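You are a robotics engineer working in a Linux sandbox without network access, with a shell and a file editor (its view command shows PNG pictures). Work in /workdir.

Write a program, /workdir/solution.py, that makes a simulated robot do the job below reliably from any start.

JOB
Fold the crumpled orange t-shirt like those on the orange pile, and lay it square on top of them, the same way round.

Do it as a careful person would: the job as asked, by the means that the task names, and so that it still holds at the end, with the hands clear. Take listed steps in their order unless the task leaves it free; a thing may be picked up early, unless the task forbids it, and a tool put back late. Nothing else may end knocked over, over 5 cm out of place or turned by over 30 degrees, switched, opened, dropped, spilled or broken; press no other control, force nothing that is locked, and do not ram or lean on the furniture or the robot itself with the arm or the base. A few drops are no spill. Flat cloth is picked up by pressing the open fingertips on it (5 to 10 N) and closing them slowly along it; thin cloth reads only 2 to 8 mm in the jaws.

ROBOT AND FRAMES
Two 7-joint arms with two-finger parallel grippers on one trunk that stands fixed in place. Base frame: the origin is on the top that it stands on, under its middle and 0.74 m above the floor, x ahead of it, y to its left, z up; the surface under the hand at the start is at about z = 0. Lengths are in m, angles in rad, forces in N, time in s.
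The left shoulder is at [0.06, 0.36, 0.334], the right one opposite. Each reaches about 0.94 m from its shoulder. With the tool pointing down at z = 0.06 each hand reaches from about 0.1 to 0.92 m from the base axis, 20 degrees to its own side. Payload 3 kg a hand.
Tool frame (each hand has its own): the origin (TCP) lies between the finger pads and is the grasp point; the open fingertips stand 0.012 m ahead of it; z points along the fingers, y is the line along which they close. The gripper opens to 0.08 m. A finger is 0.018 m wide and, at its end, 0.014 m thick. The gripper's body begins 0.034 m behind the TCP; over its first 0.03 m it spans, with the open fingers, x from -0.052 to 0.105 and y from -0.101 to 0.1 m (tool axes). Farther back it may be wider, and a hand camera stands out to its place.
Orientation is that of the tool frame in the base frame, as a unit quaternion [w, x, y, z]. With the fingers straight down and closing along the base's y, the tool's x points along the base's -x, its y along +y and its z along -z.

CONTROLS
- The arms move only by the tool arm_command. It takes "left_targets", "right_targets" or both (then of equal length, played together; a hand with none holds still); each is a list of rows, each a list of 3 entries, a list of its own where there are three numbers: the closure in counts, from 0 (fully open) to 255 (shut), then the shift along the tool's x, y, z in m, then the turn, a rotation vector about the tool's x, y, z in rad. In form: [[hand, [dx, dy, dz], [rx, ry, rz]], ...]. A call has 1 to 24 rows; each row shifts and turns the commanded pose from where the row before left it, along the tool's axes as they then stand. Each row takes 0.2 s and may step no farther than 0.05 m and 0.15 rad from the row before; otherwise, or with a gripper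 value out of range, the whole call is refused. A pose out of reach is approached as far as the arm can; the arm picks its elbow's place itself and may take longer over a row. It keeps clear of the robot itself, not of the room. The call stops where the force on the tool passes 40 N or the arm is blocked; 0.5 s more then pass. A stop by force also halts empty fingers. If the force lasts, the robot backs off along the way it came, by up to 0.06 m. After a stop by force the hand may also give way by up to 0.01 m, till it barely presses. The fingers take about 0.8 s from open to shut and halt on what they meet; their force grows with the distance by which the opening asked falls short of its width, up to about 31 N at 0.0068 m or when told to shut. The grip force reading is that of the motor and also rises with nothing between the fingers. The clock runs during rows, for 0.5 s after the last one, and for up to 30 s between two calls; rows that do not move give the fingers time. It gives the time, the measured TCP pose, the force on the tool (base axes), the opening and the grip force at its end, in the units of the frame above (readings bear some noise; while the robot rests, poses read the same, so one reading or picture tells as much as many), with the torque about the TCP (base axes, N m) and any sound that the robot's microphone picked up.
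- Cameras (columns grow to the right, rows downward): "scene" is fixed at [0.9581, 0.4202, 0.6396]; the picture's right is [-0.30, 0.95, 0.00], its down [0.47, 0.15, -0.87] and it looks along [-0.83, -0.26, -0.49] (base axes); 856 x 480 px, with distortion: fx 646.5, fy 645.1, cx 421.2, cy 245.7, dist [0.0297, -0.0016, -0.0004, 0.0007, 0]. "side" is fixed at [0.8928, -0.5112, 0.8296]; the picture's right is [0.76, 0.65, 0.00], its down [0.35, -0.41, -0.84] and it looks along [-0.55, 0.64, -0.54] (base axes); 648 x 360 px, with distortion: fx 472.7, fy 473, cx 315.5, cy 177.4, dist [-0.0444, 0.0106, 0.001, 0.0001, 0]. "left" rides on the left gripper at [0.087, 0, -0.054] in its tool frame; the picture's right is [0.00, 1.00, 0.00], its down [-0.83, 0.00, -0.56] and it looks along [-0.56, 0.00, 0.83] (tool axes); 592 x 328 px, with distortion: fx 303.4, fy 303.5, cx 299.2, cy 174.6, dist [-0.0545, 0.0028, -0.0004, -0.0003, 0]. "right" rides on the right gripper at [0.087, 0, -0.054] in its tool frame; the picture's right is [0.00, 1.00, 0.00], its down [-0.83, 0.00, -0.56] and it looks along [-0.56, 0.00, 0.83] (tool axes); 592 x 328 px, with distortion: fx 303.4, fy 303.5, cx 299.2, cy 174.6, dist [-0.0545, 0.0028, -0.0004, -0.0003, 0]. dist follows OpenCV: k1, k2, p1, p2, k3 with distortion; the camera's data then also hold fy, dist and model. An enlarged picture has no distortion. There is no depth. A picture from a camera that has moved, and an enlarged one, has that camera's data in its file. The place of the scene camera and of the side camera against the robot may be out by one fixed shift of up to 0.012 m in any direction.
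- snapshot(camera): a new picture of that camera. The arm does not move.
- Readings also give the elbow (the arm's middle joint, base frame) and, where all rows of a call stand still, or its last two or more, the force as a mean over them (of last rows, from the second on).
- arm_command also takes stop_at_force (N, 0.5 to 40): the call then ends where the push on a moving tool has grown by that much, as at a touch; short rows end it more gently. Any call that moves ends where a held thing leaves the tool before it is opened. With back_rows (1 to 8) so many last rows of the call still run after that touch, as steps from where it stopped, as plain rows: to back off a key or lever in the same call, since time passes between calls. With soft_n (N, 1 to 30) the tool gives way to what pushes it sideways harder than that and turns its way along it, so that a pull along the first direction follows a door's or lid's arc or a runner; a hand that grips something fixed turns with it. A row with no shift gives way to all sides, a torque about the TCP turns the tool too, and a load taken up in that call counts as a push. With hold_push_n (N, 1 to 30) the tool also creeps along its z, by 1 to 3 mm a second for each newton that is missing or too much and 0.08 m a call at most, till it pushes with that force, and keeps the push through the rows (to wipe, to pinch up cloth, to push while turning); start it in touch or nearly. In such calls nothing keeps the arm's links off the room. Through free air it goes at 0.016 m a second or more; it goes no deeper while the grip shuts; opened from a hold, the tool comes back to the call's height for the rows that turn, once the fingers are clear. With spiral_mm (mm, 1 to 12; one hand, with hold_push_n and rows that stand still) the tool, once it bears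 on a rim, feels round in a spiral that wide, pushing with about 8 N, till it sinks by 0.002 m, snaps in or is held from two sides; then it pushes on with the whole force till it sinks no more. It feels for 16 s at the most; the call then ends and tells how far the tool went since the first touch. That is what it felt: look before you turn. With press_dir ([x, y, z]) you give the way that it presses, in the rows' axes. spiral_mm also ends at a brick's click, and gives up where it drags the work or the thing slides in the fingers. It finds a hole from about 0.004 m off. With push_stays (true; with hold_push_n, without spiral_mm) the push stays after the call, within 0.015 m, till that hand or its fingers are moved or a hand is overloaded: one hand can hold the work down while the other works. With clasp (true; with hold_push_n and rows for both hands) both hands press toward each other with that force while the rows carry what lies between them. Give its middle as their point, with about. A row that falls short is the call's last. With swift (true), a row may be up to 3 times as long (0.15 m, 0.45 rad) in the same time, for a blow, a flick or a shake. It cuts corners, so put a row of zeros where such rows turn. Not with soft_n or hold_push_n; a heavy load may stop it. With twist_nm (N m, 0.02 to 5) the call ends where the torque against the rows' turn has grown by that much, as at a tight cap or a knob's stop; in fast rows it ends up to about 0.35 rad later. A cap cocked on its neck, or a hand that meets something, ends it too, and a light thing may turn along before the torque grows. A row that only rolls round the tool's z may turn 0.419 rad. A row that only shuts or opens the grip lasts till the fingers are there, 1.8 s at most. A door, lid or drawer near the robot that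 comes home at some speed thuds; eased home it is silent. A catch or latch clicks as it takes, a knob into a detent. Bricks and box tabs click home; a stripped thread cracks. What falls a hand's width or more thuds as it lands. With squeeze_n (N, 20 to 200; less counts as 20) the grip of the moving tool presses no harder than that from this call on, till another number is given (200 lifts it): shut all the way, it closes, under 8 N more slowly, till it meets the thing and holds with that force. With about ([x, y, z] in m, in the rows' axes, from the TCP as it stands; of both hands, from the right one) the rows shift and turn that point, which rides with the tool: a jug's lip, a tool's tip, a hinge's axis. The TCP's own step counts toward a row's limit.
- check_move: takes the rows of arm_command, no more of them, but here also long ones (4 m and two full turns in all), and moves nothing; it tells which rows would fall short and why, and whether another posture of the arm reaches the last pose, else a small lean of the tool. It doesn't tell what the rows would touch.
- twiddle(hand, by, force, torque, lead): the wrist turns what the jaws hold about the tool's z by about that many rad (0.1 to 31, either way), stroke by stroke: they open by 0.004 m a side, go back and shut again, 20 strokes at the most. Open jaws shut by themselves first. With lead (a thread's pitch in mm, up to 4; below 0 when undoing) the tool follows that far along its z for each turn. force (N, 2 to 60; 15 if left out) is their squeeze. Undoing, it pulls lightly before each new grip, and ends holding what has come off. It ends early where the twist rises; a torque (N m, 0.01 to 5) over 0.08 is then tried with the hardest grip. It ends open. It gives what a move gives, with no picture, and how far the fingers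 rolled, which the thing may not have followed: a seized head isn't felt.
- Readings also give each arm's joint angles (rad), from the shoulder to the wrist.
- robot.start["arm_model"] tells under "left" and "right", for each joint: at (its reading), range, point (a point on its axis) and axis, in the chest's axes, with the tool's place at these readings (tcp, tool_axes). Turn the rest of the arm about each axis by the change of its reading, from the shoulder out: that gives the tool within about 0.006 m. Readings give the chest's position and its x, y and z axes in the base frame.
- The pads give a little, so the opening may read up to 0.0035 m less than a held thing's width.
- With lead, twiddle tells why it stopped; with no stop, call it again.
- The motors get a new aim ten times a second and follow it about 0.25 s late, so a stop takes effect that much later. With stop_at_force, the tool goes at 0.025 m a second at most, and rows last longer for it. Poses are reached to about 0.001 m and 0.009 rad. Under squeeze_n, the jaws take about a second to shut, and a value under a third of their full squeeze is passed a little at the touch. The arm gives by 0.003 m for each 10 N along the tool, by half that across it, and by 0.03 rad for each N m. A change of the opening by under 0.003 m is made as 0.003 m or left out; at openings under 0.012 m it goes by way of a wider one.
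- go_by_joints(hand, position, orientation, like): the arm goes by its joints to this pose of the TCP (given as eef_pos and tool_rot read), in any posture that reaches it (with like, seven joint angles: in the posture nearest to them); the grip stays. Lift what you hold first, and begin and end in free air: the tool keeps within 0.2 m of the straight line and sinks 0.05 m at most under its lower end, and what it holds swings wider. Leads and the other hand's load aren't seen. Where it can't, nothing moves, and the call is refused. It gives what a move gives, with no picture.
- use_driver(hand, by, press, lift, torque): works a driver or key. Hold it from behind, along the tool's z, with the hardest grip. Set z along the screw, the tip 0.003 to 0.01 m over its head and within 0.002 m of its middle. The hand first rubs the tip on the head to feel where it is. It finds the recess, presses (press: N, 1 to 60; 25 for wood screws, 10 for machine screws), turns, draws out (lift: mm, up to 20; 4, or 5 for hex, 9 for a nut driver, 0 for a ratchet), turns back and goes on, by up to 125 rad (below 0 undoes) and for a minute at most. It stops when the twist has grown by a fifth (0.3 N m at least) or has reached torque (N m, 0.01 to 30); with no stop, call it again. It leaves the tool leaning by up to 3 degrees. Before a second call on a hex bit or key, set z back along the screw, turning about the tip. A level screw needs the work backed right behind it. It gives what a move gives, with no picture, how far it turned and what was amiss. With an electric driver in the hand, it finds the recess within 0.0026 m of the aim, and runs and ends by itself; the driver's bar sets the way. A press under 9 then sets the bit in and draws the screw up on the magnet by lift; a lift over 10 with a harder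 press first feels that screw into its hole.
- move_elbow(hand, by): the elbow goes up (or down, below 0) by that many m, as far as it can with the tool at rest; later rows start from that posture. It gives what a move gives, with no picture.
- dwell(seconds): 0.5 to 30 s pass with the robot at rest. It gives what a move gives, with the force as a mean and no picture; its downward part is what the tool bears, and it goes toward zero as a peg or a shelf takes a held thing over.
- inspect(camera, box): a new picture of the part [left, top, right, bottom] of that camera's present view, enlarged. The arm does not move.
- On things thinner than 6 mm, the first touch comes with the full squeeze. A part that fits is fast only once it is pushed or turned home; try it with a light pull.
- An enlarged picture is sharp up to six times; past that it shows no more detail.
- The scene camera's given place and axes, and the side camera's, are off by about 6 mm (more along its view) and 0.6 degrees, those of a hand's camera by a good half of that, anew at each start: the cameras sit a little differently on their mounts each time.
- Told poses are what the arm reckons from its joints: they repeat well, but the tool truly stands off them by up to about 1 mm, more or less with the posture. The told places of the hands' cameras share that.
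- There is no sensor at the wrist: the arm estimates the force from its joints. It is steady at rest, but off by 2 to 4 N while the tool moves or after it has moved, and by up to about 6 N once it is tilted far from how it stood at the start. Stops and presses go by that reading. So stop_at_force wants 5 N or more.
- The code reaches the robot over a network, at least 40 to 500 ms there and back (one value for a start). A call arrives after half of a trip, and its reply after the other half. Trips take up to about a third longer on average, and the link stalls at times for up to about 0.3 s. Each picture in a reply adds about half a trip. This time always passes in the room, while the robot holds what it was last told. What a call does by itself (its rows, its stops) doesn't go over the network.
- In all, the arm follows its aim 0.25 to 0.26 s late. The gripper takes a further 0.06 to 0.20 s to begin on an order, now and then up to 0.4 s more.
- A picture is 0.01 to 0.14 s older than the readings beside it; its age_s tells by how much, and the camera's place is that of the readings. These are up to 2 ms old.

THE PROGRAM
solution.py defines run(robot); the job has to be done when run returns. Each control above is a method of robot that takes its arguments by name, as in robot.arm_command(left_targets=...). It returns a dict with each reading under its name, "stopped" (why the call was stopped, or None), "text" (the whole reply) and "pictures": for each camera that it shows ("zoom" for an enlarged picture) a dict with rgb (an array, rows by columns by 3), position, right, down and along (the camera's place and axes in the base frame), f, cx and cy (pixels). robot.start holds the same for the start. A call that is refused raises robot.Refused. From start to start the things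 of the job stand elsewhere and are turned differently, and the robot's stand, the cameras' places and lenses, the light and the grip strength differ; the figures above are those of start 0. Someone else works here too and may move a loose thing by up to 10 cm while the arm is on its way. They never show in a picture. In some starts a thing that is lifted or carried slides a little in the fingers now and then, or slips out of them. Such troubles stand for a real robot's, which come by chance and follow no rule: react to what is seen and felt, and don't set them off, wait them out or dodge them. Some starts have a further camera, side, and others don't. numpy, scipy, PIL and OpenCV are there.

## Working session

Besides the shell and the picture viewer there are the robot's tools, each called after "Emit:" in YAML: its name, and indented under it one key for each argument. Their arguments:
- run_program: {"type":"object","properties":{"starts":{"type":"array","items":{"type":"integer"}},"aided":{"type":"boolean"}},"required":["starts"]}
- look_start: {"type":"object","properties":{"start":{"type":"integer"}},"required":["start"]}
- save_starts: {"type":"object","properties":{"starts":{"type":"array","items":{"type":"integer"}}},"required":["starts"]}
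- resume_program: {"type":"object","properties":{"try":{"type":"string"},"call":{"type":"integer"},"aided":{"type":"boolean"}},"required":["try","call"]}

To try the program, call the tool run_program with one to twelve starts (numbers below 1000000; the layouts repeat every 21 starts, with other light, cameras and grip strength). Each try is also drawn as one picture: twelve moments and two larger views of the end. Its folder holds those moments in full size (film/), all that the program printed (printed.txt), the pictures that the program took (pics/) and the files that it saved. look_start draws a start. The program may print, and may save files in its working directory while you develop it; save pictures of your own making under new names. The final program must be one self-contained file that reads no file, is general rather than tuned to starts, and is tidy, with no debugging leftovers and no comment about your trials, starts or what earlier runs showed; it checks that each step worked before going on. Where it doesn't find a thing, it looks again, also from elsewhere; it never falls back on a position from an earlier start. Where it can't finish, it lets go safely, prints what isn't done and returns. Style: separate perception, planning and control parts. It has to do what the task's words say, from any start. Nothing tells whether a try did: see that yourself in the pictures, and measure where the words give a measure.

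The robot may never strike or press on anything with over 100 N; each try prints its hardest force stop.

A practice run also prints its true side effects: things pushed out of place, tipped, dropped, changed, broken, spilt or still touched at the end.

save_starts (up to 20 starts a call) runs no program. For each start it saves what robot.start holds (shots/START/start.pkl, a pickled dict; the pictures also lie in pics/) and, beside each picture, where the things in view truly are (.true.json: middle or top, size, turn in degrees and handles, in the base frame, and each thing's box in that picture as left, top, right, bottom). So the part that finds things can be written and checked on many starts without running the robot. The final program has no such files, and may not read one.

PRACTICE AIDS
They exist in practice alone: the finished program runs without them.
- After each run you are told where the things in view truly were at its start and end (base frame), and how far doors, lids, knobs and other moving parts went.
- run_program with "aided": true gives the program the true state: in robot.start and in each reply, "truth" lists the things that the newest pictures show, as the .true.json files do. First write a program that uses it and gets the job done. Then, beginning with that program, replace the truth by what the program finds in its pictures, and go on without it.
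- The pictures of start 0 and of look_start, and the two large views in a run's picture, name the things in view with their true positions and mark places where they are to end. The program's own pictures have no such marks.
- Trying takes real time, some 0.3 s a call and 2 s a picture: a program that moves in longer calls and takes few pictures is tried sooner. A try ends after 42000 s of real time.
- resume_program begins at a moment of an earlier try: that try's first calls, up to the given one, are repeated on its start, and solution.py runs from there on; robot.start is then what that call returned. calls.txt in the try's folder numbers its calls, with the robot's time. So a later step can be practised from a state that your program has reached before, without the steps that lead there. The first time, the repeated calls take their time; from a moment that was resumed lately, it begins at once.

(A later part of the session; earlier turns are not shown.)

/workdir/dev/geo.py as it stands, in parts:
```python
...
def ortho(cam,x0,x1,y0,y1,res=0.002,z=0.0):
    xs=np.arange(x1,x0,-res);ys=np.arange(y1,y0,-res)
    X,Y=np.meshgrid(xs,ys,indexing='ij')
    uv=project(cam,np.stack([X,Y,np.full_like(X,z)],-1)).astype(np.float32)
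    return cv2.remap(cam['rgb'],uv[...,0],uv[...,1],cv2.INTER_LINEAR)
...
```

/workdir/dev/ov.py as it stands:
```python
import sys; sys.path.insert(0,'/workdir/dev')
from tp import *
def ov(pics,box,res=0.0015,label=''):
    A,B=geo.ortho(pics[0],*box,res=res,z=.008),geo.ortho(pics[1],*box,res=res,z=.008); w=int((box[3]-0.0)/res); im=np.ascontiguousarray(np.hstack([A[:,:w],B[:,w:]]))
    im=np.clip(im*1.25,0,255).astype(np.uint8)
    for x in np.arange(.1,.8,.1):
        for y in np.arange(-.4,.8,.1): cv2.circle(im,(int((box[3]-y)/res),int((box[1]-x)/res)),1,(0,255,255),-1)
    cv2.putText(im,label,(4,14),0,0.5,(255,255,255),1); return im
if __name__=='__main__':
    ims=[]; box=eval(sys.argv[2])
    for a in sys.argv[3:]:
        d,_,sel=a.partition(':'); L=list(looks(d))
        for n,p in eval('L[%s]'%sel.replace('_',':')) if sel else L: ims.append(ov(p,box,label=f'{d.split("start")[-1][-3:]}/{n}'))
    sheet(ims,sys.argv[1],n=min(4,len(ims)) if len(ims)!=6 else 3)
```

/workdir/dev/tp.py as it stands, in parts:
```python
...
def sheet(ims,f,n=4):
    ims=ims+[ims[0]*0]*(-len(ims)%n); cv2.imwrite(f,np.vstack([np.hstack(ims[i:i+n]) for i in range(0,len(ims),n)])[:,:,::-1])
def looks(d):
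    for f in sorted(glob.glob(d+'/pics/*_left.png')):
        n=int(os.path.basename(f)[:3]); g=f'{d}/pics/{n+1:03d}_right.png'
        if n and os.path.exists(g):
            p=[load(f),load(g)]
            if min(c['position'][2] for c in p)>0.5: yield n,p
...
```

View /workdir/pics/o.png

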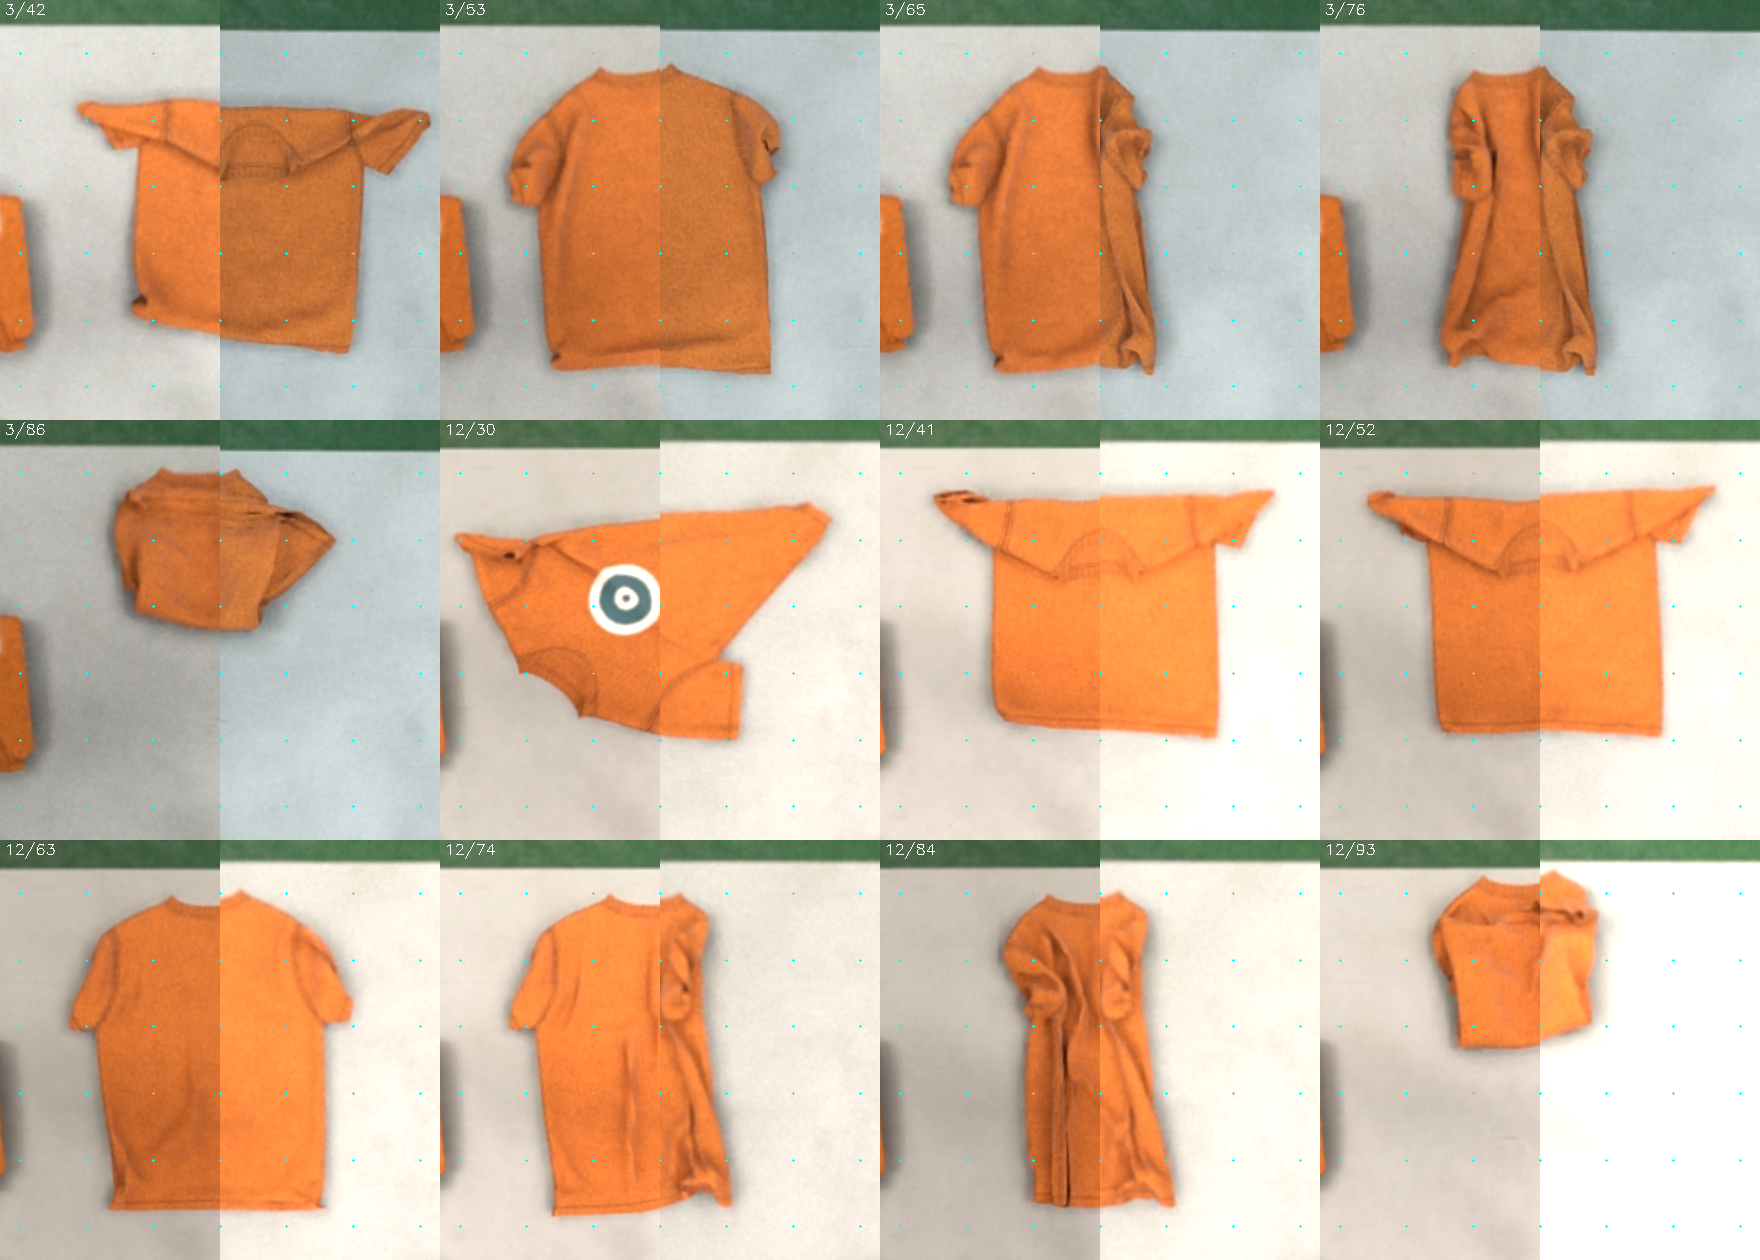

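```bash
cd /workdir; python3 - <<'EOF'
import sys; sys.path.insert(0,'/workdir/dev')
from tp import *
ims=[]
for d,ns in(('runs/009_start3',(53,65,76,86)),('runs/009_start12',(63,74,84,93))):
    L=dict(looks(d))
    for n in ns:
        p=L[n][1 if d.endswith('3') else 0]; im=geo.ortho(p,.19,.75,-.25,.25,res=.0011,z=.008).astype(float)
        g=im[...,0]; m=(im[...,0]>1.4*im[...,1]); lo,hi=np.percentile(g[m],[1,99.5]); o=np.clip((g-lo)/(hi-lo),0,1)*255
        im=np.where(m[...,None],o[...,None]*[1,.75,.5],im*.5+60).astype(np.uint8); ims.append(np.ascontiguousarray(im))
sheet(ims,'pics/o.png')
EOF
grep -A60 ">> fold_side t=136" runs/009_start12/log.txt | grep -vE "settle|survey" | cut -c1-230
```

```text
>> fold_side t=136.4
   fit ok cost 0.2 n=60 T=23 worst [0.0, 0.0, 0.1, 0.0, 0.0, 0.0, 0.0, 0.0] at leg 10.8 cpu 0.5
   fit ok cost 3.1 n=60 T=29 worst [0.5, 0.0, 0.0, 0.0, 0.0, 0.0, 0.0, 0.0] at leg 3.0 cpu 0.4
   _send 11 rows t=141.8 real=3563 ok {}
        l p=[0.243, -0.132, 0.021] F=[0.5, -1.4, 1.5] w=0.0502 q=[0.8, 0.6, 0.3, 2.2, -0.5, 0.4, -0.8]
        r p=[0.536, -0.182, 0.021] F=[0.1, 0.4, -0.4] w=0.0502 q=[0.5, 0.5, -0.1, 2.3, 0.1, 0.3, -1.3]
        [{'top_z': 0.029, 'own_corners': [[0.23, -0.167, 0.004], [0.227, 0.17, 0.004], [0.527, 0.169, 0.008], [0.529, -0.182, 0.001]], 'neck': [0.686, 0.017, 0.002]}] cpu 0.0
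   _send 5 rows t=148.2 real=3741 ok {'hold_push_n': 7}
        l p=[0.244, -0.132, 0.015] F=[0.4, -1.4, 7.1] w=0.0042 q=[0.8, 0.6, 0.3, 2.2, -0.5, 0.4, -0.8]
        r p=[0.536, -0.181, 0.017] F=[-1.0, -0.3, 6.9] w=0.0072 q=[0.4, 0.5, -0.1, 2.3, 0.1, 0.3, -1.3]
        [{'top_z': 0.028, 'own_corners': [[0.224, -0.164, 0.004], [0.214, 0.162, 0.01], [0.528, 0.169, 0.009], [0.531, -0.169, 0.001]], 'neck': [0.681, 0.011, 0.003]}] cpu 0.1
   _send 4 rows t=149.7 real=3779 ok {}
        l p=[0.242, -0.096, 0.04] F=[2.1, 0.2, -1.6] w=0.0038 q=[0.6, 0.5, 0.4, 2.4, -0.8, 0.2, -1.5]
        r p=[0.536, -0.099, 0.063] F=[-0.4, -1.0, -1.3] w=0.0068 q=[0.7, 0.5, -0.2, 2.2, -0.1, 0.6, -1.0]
        [{'top_z': 0.068, 'own_corners': [[0.207, -0.104, 0.028], [0.214, 0.162, 0.011], [0.528, 0.169, 0.009], [0.522, -0.088, 0.036]], 'neck': [0.683, 0.012, 0.002]}] cpu 0.0
   _send 3 rows t=151.1 real=3816 ok {}
        l p=[0.243, -0.066, 0.022] F=[3.3, -0.5, 1.4] w=0.0042 q=[0.7, 0.5, 0.2, 2.4, -1.3, -0.1, -1.8]
        r p=[0.536, -0.034, 0.022] F=[-2.1, -1.5, 6.9] w=0.0068 q=[0.8, 0.7, -0.2, 1.9, -0.1, 0.8, -0.8]
        [{'top_z': 0.05, 'own_corners': [[0.213, -0.052, 0.004], [0.215, 0.163, 0.01], [0.527, 0.169, 0.009], [0.516, -0.033, 0.008]], 'neck': [0.685, 0.018, 0.002]}] cpu 0.0
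   _send 15 rows t=157.3 real=3905 ok {}
        l p=[0.366, 0.199, 0.637] F=[-3.3, 1.1, -0.6] w=0.0802 q=[-1.9, 0.4, 2.5, 1.5, 0.0, 2.2, 0.7]
        r p=[0.368, -0.197, 0.638] F=[0.7, 0.8, -0.7] w=0.0794 q=[0.7, -0.3, -0.2, 1.5, 0.1, 2.2, 0.5]
        [{'top_z': 0.044, 'own_corners': [[0.234, -0.109, 0.002], [0.215, 0.165, 0.01], [0.528, 0.169, 0.009], [0.516, -0.038, 0.019]], 'neck': [0.687, 0.021, 0.002]}] cpu 0.1
   fold_side aim [0.103, 0.103] got [0.118, 0.081] cpu 1.7
>> fold_side t=163.2
   fit ok cost 6.0 n=60 T=29 worst [0.8, 0.0, 0.7, 0.0, 0.0, 0.0, 0.0, 0.1] at leg 3.0 cpu 1.7
   fit ok cost 0.1 n=60 T=23 worst [0.0, 0.0, 0.0, 0.0, 0.0, 0.0, 0.0, 0.0] at leg 12.0 cpu 0.5
   _send 11 rows t=170.2 real=3956 ok {}
        l p=[0.537, 0.207, 0.021] F=[0.1, -0.3, 0.7] w=0.0502 q=[0.4, 0.5, -0.1, 2.3, 0.2, 0.3, -1.6]
        r p=[0.24, 0.151, 0.018] F=[0.0, 0.6, 0.2] w=0.0494 q=[1.2, 0.6, 0.0, 2.2, -0.1, 0.4, -1.1]
        [{'top_z': 0.044, 'own_corners': [[0.234, -0.109, 0.002], [0.216, 0.166, 0.01], [0.528, 0.169, 0.009], [0.516, -0.038, 0.019]], 'neck': [0.687, 0.021, 0.002]}] cpu 0.0
   _send 5 rows t=176.7 real=4115 ok {'hold_push_n': 7}
        l p=[0.538, 0.206, 0.016] F=[-1.3, -2.4, 7.1] w=0.0072 q=[0.4, 0.5, -0.1, 2.3, 0.2, 0.3, -1.6]
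        r p=[0.24, 0.151, 0.014] F=[-0.2, 0.1, 7.1] w=0.0038 q=[1.2, 0.6, 0.0, 2.2, -0.1, 0.4, -1.1]
        [{'top_z': 0.044, 'own_corners': [[0.233, -0.11, 0.002], [0.231, 0.169, 0.011], [0.517, 0.174, 0.011], [0.517, -0.038, 0.019]], 'neck': [0.683, 0.03, 0.002]}] cpu 0.1
   _send 4 rows t=178.1 real=4154 ok {}
        l p=[0.537, 0.144, 0.057] F=[-0.6, -1.5, 1.0] w=0.0068 q=[0.7, 0.5, -0.3, 2.2, -0.1, 0.5, -1.3]
        r p=[0.239, 0.107, 0.045] F=[-1.0, -1.0, -1.4] w=0.0034 q=[0.9, 0.4, 0.2, 2.5, -0.4, 0.1, -1.8]
        [{'top_z': 0.065, 'own_corners': [[0.233, -0.11, 0.002], [0.219, 0.111, 0.043], [0.519, 0.119, 0.035], [0.517, -0.038, 0.019]], 'neck': [0.683, 0.029, 0.002]}] cpu 0.0
   _send 3 rows t=179.6 real=4224 ok {}
        l p=[0.538, 0.091, 0.023] F=[-2.1, 1.7, 6.1] w=0.0068 q=[0.8, 0.6, -0.3, 2.1, -0.1, 0.6, -1.1]
        r p=[0.24, 0.072, 0.021] F=[0.8, -0.9, 0.3] w=0.0034 q=[0.7, 0.5, 0.3, 2.5, -0.7, -0.1, -2.3]
        [{'top_z': 0.044, 'own_corners': [[0.233, -0.11, 0.002], [0.223, 0.061, 0.019], [0.515, 0.08, 0.008], [0.517, -0.039, 0.019]], 'neck': [0.684, 0.029, 0.002]}] cpu 0.1
   _send 15 rows t=185.2 real=4335 ok {}
        l p=[0.364, 0.198, 0.638] F=[-1.0, 1.7, -0.2] w=0.0794 q=[0.7, -0.3, -0.3, 1.5, 0.1, 2.2, 0.6]
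        r p=[0.363, -0.198, 0.639] F=[0.8, 0.3, -0.6] w=0.0798 q=[-1.9, 0.4, 2.6, 1.6, 0.0, 2.2, 0.7]
        [{'top_z': 0.044, 'own_corners': [[0.233, -0.11, 0.002], [0.231, 0.064, 0.022], [0.522, 0.079, 0.016], [0.518, -0.039, 0.019]], 'neck': [0.689, 0.021, 0.002]}] cpu 0.1
   fold_side aim [0.093, 0.117] got [0.097, 0.127] cpu 3.1
>> measure t=190.2
   measure [0.461, 0.021] 5.4 [0.455, 0.207] out 0.013 cpu 0.0
>> fold_in_half t=190.2
   fit ok cost 0.0 n=60 T=31 worst [0.0, 0.0, 0.0, 0.0, 0.0, 0.0, 0.0, 0.0] at leg 8.0 cpu 0.2
   _send 9 rows t=194.1 real=4374 ok {}
```

View /workdir/pics/o.png

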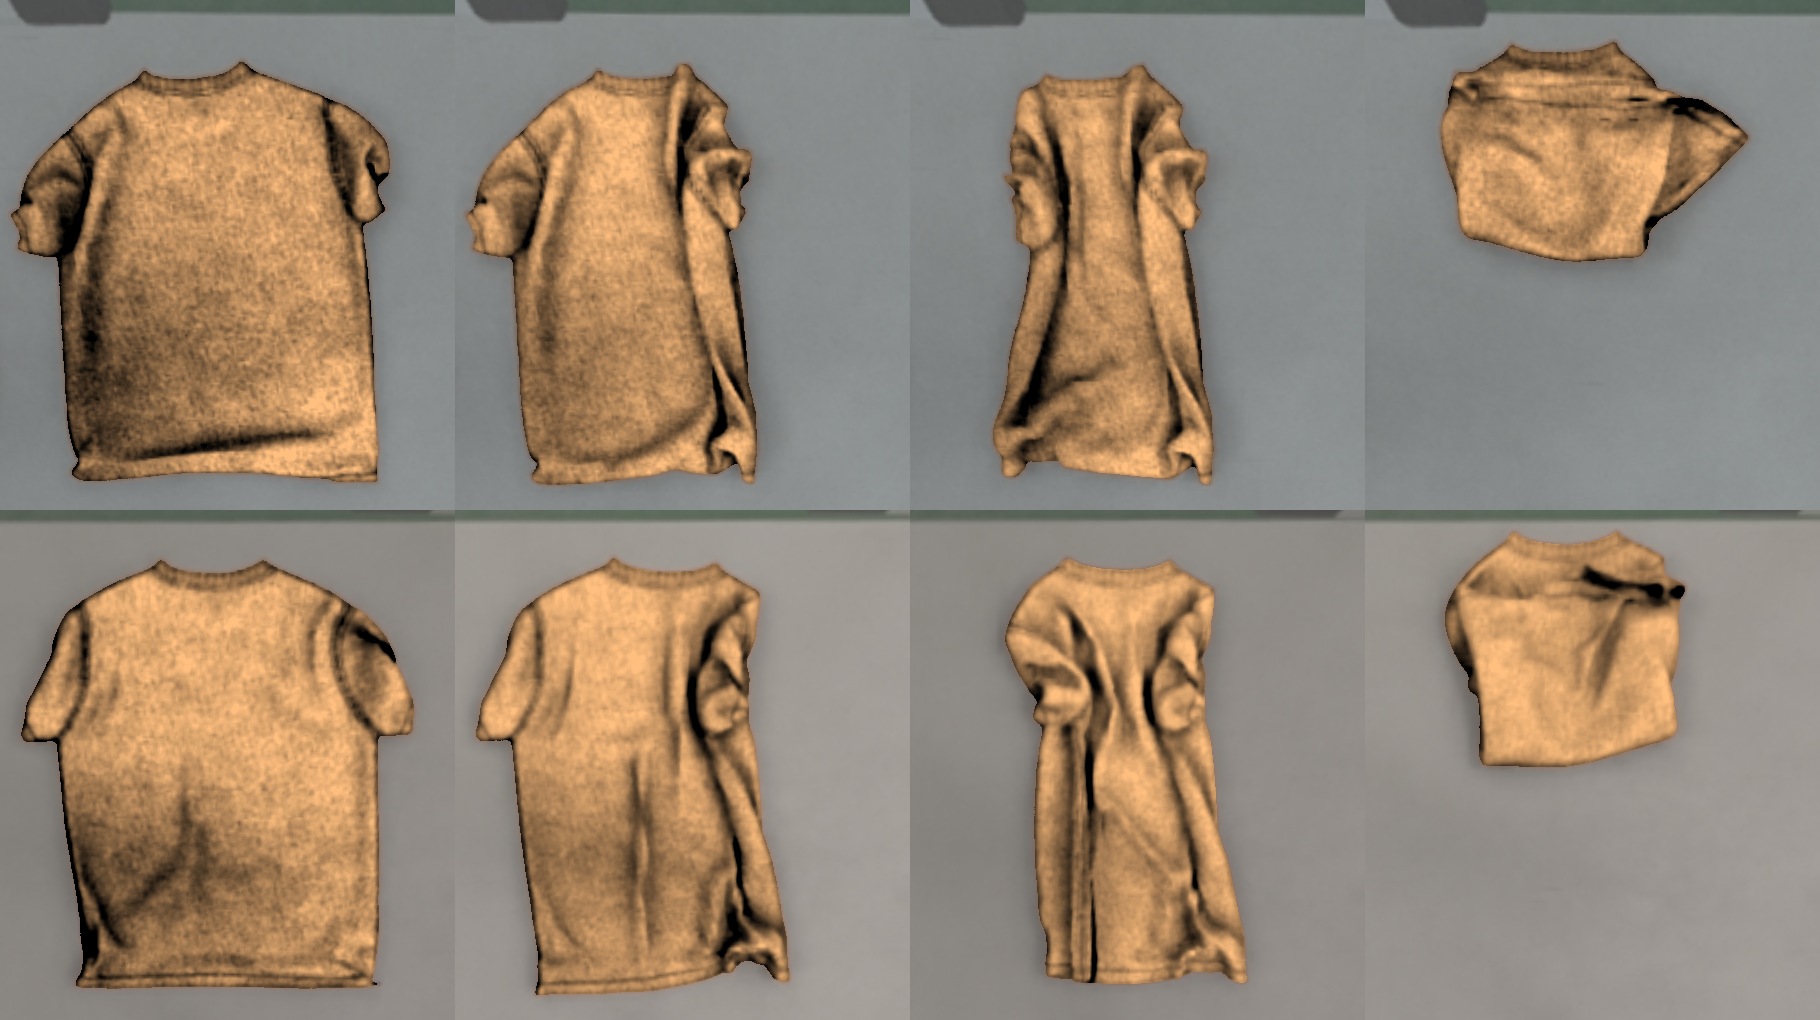

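View /workdir/runs/009_start12/film.png

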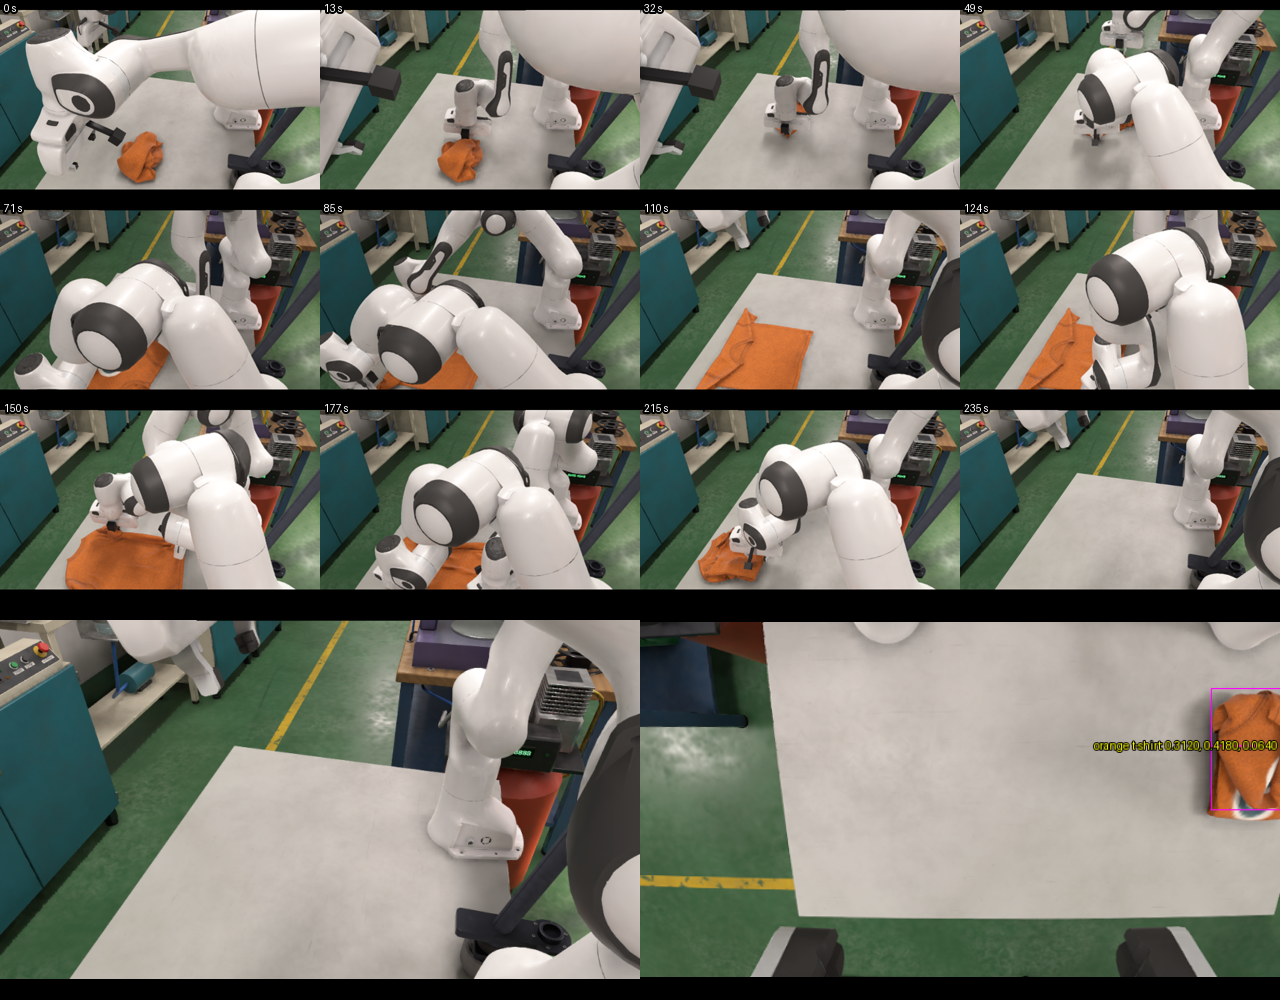

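```bash
cd /workdir; python3 - <<'EOF'
import sys; sys.path.insert(0,'/workdir/dev')
from ov import *
ims=[]
for d in('runs/009_start3','runs/009_start12'):
    n,p=list(looks(d))[-1]; ims.append(geo.ortho(p[0],.1,.62,.15,.67,res=.00124,z=.05)[:420,:420])
for d,sel in(('1',slice(1,None)),('4',slice(1,3)),('11',slice(1,3)),('0',slice(1,None))):
    for n,p in list(looks('runs/009_start'+d))[sel]: ims.append(ov(p,(.15,.78,-.36,.36),res=.0017,label=f'{d}/{n}'))
ims=[cv2.resize(i,(420,380)) for i in ims]
sheet(ims,'pics/o.png')
EOF
grep -A30 ">> fold_in_half" runs/009_start12/log.txt | grep -vE "settle|survey" | cut -c1-200; grep -A30 ">> place" runs/009_start12/log.txt | grep -vE "settle|survey" | cut -c1-200; grep -B3 -A8 SHORT runs/009_start3/log.txt | cut -c1-200
```

```text
>> fold_in_half t=190.2
   fit ok cost 0.0 n=60 T=31 worst [0.0, 0.0, 0.0, 0.0, 0.0, 0.0, 0.0, 0.0] at leg 8.0 cpu 0.2
   _send 9 rows t=194.1 real=4374 ok {}
        l p=[0.25, 0.077, 0.022] F=[0.4, -0.9, 1.6] w=0.0498 q=[1.1, 0.3, -0.0, 2.8, 0.3, 0.0, -0.7]
        r p=[0.26, -0.074, 0.024] F=[0.6, 0.5, -0.3] w=0.0498 q=[0.9, 0.3, 0.0, 2.8, -0.3, 0.0, -0.5]
        [{'top_z': 0.044, 'own_corners': [[0.234, -0.112, 0.002], [0.233, 0.063, 0.021], [0.522, 0.079, 0.016], [0.518, -0.039, 0.019]], 'neck': [0.689, 0.021, 0.002]}] cpu 0.0
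   _send 5 rows t=197.6 real=4492 ok {'hold_push_n': 7}
        l p=[0.25, 0.076, 0.017] F=[-0.9, -1.1, 6.9] w=0.0042 q=[1.0, 0.3, 0.0, 2.8, 0.3, -0.0, -0.7]
        r p=[0.261, -0.073, 0.016] F=[-0.1, -1.0, 6.3] w=0.0042 q=[0.9, 0.3, -0.0, 2.8, -0.3, -0.0, -0.5]
        [{'top_z': 0.044, 'own_corners': [[0.226, -0.115, 0.003], [0.249, 0.071, 0.025], [0.507, 0.085, 0.017], [0.51, -0.045, 0.02]], 'neck': [0.679, 0.026, 0.002]}] cpu 0.1
   _send 8 rows t=201.0 real=4582 ok {}
        l p=[0.466, 0.098, 0.145] F=[-1.5, 0.4, -0.7] w=0.0042 q=[0.1, 0.2, 0.4, 2.4, 0.0, 0.7, -0.9]
        r p=[0.478, -0.054, 0.147] F=[0.4, 1.6, -1.0] w=0.0038 q=[0.3, 0.3, 0.3, 2.2, 0.0, 0.8, -1.1]
        [{'top_z': 0.16, 'own_corners': [[0.44, -0.096, 0.151], [0.467, 0.092, 0.153], [0.507, 0.086, 0.017], [0.511, -0.045, 0.02]], 'neck': [0.679, 0.026, 0.002]}] cpu 0.1
   _send 6 rows t=203.0 real=4633 ok {}
        l p=[0.642, 0.115, 0.027] F=[-2.0, 1.6, 1.0] w=0.0042 q=[-0.1, 1.0, 0.6, 1.6, -0.4, 1.0, -0.9]
        r p=[0.657, -0.036, 0.027] F=[0.1, -0.7, 1.8] w=0.0038 q=[0.3, 1.0, 0.2, 1.3, -0.1, 1.1, -1.2]
        [{'top_z': 0.051, 'own_corners': [[0.624, -0.087, 0.038], [0.644, 0.109, 0.035], [0.56, 0.097, 0.017], [0.566, -0.048, 0.022]], 'neck': [0.721, 0.03, 0.002]}] cpu 0.0
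   _send 9 rows t=206.6 real=4685 ok {}
        l p=[0.363, 0.2, 0.638] F=[-0.7, -0.5, -0.9] w=0.0802 q=[-0.6, -0.4, 0.7, 1.5, 0.3, 2.3, 0.1]
        r p=[0.364, -0.198, 0.638] F=[0.5, 1.7, -0.5] w=0.0802 q=[0.2, -0.3, 0.1, 1.5, 0.2, 2.2, 0.4]
        [{'top_z': 0.055, 'own_corners': [[0.639, -0.083, 0.053], [0.664, 0.123, 0.012], [0.552, 0.097, 0.017], [0.56, -0.049, 0.022]], 'neck': [0.717, 0.03, 0.002]}] cpu 0.0
>> measure t=210.1
   measure [0.599, 0.036] 4.5 [0.237, 0.233] out 0.014 cpu 0.0
>> place t=210.1
   fit ok cost 0.0 n=45 T=33 worst [0.0, 0.0, 0.0, 0.0, 0.0, 0.0, 0.0, 0.0] at leg 0.5 cpu 1.2
   _send 11 rows t=215.3 real=4711 ok {}
>> place t=210.1
   fit ok cost 0.0 n=45 T=33 worst [0.0, 0.0, 0.0, 0.0, 0.0, 0.0, 0.0, 0.0] at leg 0.5 cpu 1.2
   _send 11 rows t=215.3 real=4711 ok {}
        l p=[0.49, 0.028, 0.028] F=[-1.5, -1.0, 0.0] w=0.0502 q=[0.7, 0.6, -0.0, 2.2, 0.0, 0.4, -0.8]
        r p=[0.401, -0.379, 0.578] F=[0.7, 1.2, -0.3] w=0.0802 q=[0.1, -0.4, -0.3, 1.8, 0.3, 2.1, -0.1]
        [{'top_z': 0.055, 'own_corners': [[0.639, -0.083, 0.053], [0.664, 0.123, 0.012], [0.552, 0.097, 0.017], [0.56, -0.049, 0.022]], 'neck': [0.717, 0.03, 0.002]}] cpu 0.0
   _send 5 rows t=221.8 real=4830 ok {'hold_push_n': 7}
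        l p=[0.491, 0.029, 0.016] F=[-0.8, 0.2, 7.2] w=0.0053 q=[0.7, 0.6, -0.0, 2.2, 0.0, 0.4, -0.8]
        [{'top_z': 0.053, 'own_corners': [[0.635, -0.082, 0.052], [0.663, 0.123, 0.013], [0.552, 0.096, 0.016], [0.56, -0.048, 0.022]], 'neck': [0.717, 0.03, 0.002]}] cpu 0.1
   _send 9 rows t=224.3 real=4872 ok {}
        l p=[0.59, 0.036, 0.314] F=[0.0, -1.7, -0.1] w=0.0034 q=[0.5, 0.2, 0.0, 1.8, -0.0, 1.1, -0.9]
        [{'top_z': 0.318, 'own_corners': [[0.589, -0.006, 0.064], [0.603, 0.123, 0.072], [0.526, 0.026, 0.028], [0.617, -0.067, 0.028]], 'neck': [0.586, 0.031, 0.05]}] cpu 0.0
   _send 24 rows t=229.8 real=4962 ok {}
        l p=[0.366, 0.432, 0.136] F=[-3.1, 3.3, 0.0] w=0.0034 q=[0.3, -0.1, -0.5, 2.7, -0.1, 1.0, -1.6]
        [{'top_z': 0.14, 'own_corners': [[0.262, 0.368, 0.045], [0.244, 0.512, 0.021], [0.247, 0.38, 0.032], [0.295, 0.313, 0.029]], 'neck': [0.272, 0.417, 0.043]}] cpu 0.1
   _send 5 rows t=231.5 real=5001 ok {}
        l p=[0.445, 0.433, 0.073] F=[-2.2, -0.6, 1.6] w=0.0034 q=[0.3, 0.3, -0.4, 2.5, 0.1, 0.7, -1.8]
        [{'top_z': 0.109, 'own_corners': [[0.265, 0.367, 0.043], [0.259, 0.536, 0.031], [0.244, 0.381, 0.036], [0.296, 0.318, 0.026]], 'neck': [0.283, 0.419, 0.044]}] cpu 0.0
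   _send 9 rows t=234.5 real=5035 ok {}
        l p=[0.364, 0.199, 0.638] F=[-0.5, 1.6, -0.5] w=0.0794 q=[0.2, -0.3, 0.1, 1.5, 0.2, 2.2, 0.4]
        r p=[0.364, -0.198, 0.638] F=[1.2, 0.0, -0.8] w=0.0802 q=[0.2, -0.3, 0.1, 1.5, 0.2, 2.2, 0.4]
        [{'top_z': 0.108, 'own_corners': [[0.265, 0.367, 0.043], [0.26, 0.535, 0.029], [0.244, 0.381, 0.034], [0.296, 0.318, 0.026]], 'neck': [0.283, 0.419, 0.043]}] cpu 0.0
        l p=[0.341, 0.134, 0.389] F=[0.9, 0.3, -0.4] w=0.0033 q=[0.5, -0.6, 0.2, 2.5, 0.1, 1.3, -1.0]
        r p=[0.34, -0.207, 0.387] F=[0.6, 1.3, -1.3] w=0.0039 q=[-0.2, -0.9, 0.6, 2.6, 0.4, 1.4, 1.6]
        [{'top_z': 0.389, 'own_corners': [[0.339, -0.2, 0.002], [0.375, 0.104, 0.002], [0.34, 0.145, 0.375], [0.34, -0.225, 0.388]], 'neck': [0.321, -0.047, 0.189]}] cpu 0.1
   _send 3 rows t=77.5 real=2593 SHORT stopped in row 3 (right hand): the force on the tool changed by as much as was asked; the  {'stop_at_force': 5}
        l p=[0.341, 0.235, 0.389] F=[1.0, -3.0, -1.0] w=0.0033 q=[0.4, -0.8, -0.0, 2.6, -0.0, 1.3, -1.1]
        r p=[0.34, -0.311, 0.387] F=[-1.6, 5.1, -0.3] w=0.0039 q=[-0.3, -1.0, 0.3, 2.7, 0.3, 1.4, 1.4]
        [{'top_z': 0.397, 'own_corners': [[0.336, -0.202, 0.025], [0.339, 0.113, 0.03], [0.34, 0.247, 0.376], [0.341, -0.328, 0.388]], 'neck': [0.292, -0.048, 0.363]}] cpu 0.1
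   stretch short by 0.019 span 0.546 cpu 0.1
   _send 24 rows t=83.1 real=2739 ok {}
        l p=[0.586, 0.23, 0.043] F=[-0.8, -2.6, 0.3] w=0.0032 q=[0.3, 0.6, -0.1, 2.0, 0.1, 0.8, -1.7]
        r p=[0.584, -0.301, 0.042] F=[-1.1, 2.9, 0.6] w=0.0039 q=[0.9, 0.8, -0.8, 2.0, 0.7, 1.0, -0.4]
        [{'top_z': 0.053, 'own_corners': [[0.263, -0.202, 0.003], [0.299, 0.107, 0.002], [0.584, 0.241, 0.03], [0.6, -0.301, 0.035]], 'neck': [0.509, -0.048, 0.021]}] cpu 0.1
--
        l p=[0.32, 0.115, 0.021] F=[1.8, -0.2, -0.5] w=0.0499 q=[0.7, 0.3, 0.0, 2.8, -0.3, 0.0, -0.2]
        r p=[0.276, -0.175, 0.02] F=[-0.5, -0.8, 0.8] w=0.0499 q=[0.5, 0.2, 0.1, 2.9, 0.0, 0.3, 0.1]
        [{'top_z': 0.026, 'own_corners': [[0.259, -0.19, 0.004], [0.318, 0.117, 0.001], [0.606, 0.204, 0.008], [0.611, -0.32, 0.014]], 'neck': [0.52, -0.063, 0.006]}] cpu 0.0
   _send 5 rows t=100.5 real=2920 SHORT stopped in row 5 (right hand): the force on the tool passed its limit at 49 N (the reading {'hold_push_n': 7}
        l p=[0.321, 0.114, 0.014] F=[0.2, -0.4, 0.5] w=0.0072 q=[0.7, 0.3, -0.0, 2.8, -0.3, 0.0, -0.1]
        r p=[0.276, -0.176, 0.016] F=[-1.4, 0.9, 10.3] w=0.0112 q=[0.6, 0.2, 0.1, 2.9, -0.0, 0.2, 0.2]
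        [{'top_z': 0.026, 'own_corners': [[0.255, -0.183, 0.006], [0.322, 0.116, 0.001], [0.596, 0.211, 0.007], [0.609, -0.321, 0.014]], 'neck': [0.517, -0.062, 0.006]}] cpu 0.0
   _send 9 rows t=103.1 real=2992 ok {}
        l p=[0.501, 0.127, 0.539] F=[1.2, -0.4, -0.9] w=0.0065 q=[0.4, -0.2, 0.1, 1.7, 0.0, 1.6, -1.1]
        r p=[0.501, -0.145, 0.539] F=[-0.7, -0.2, 0.5] w=0.0040 q=[0.5, -0.2, -0.1, 1.8, -0.0, 1.6, -1.1]
        [{'top_z': 0.545, 'own_corners': [[0.5, -0.163, 0.522], [0.502, 0.128, 0.525], [0.493, 0.161, 0.205], [0.518, -0.166, 0.16]], 'neck': [0.559, 0.033, 0.109]}] cpu 0.0
   _send 1 rows t=104.5 real=3024 ok {'stop_at_force': 5}
```

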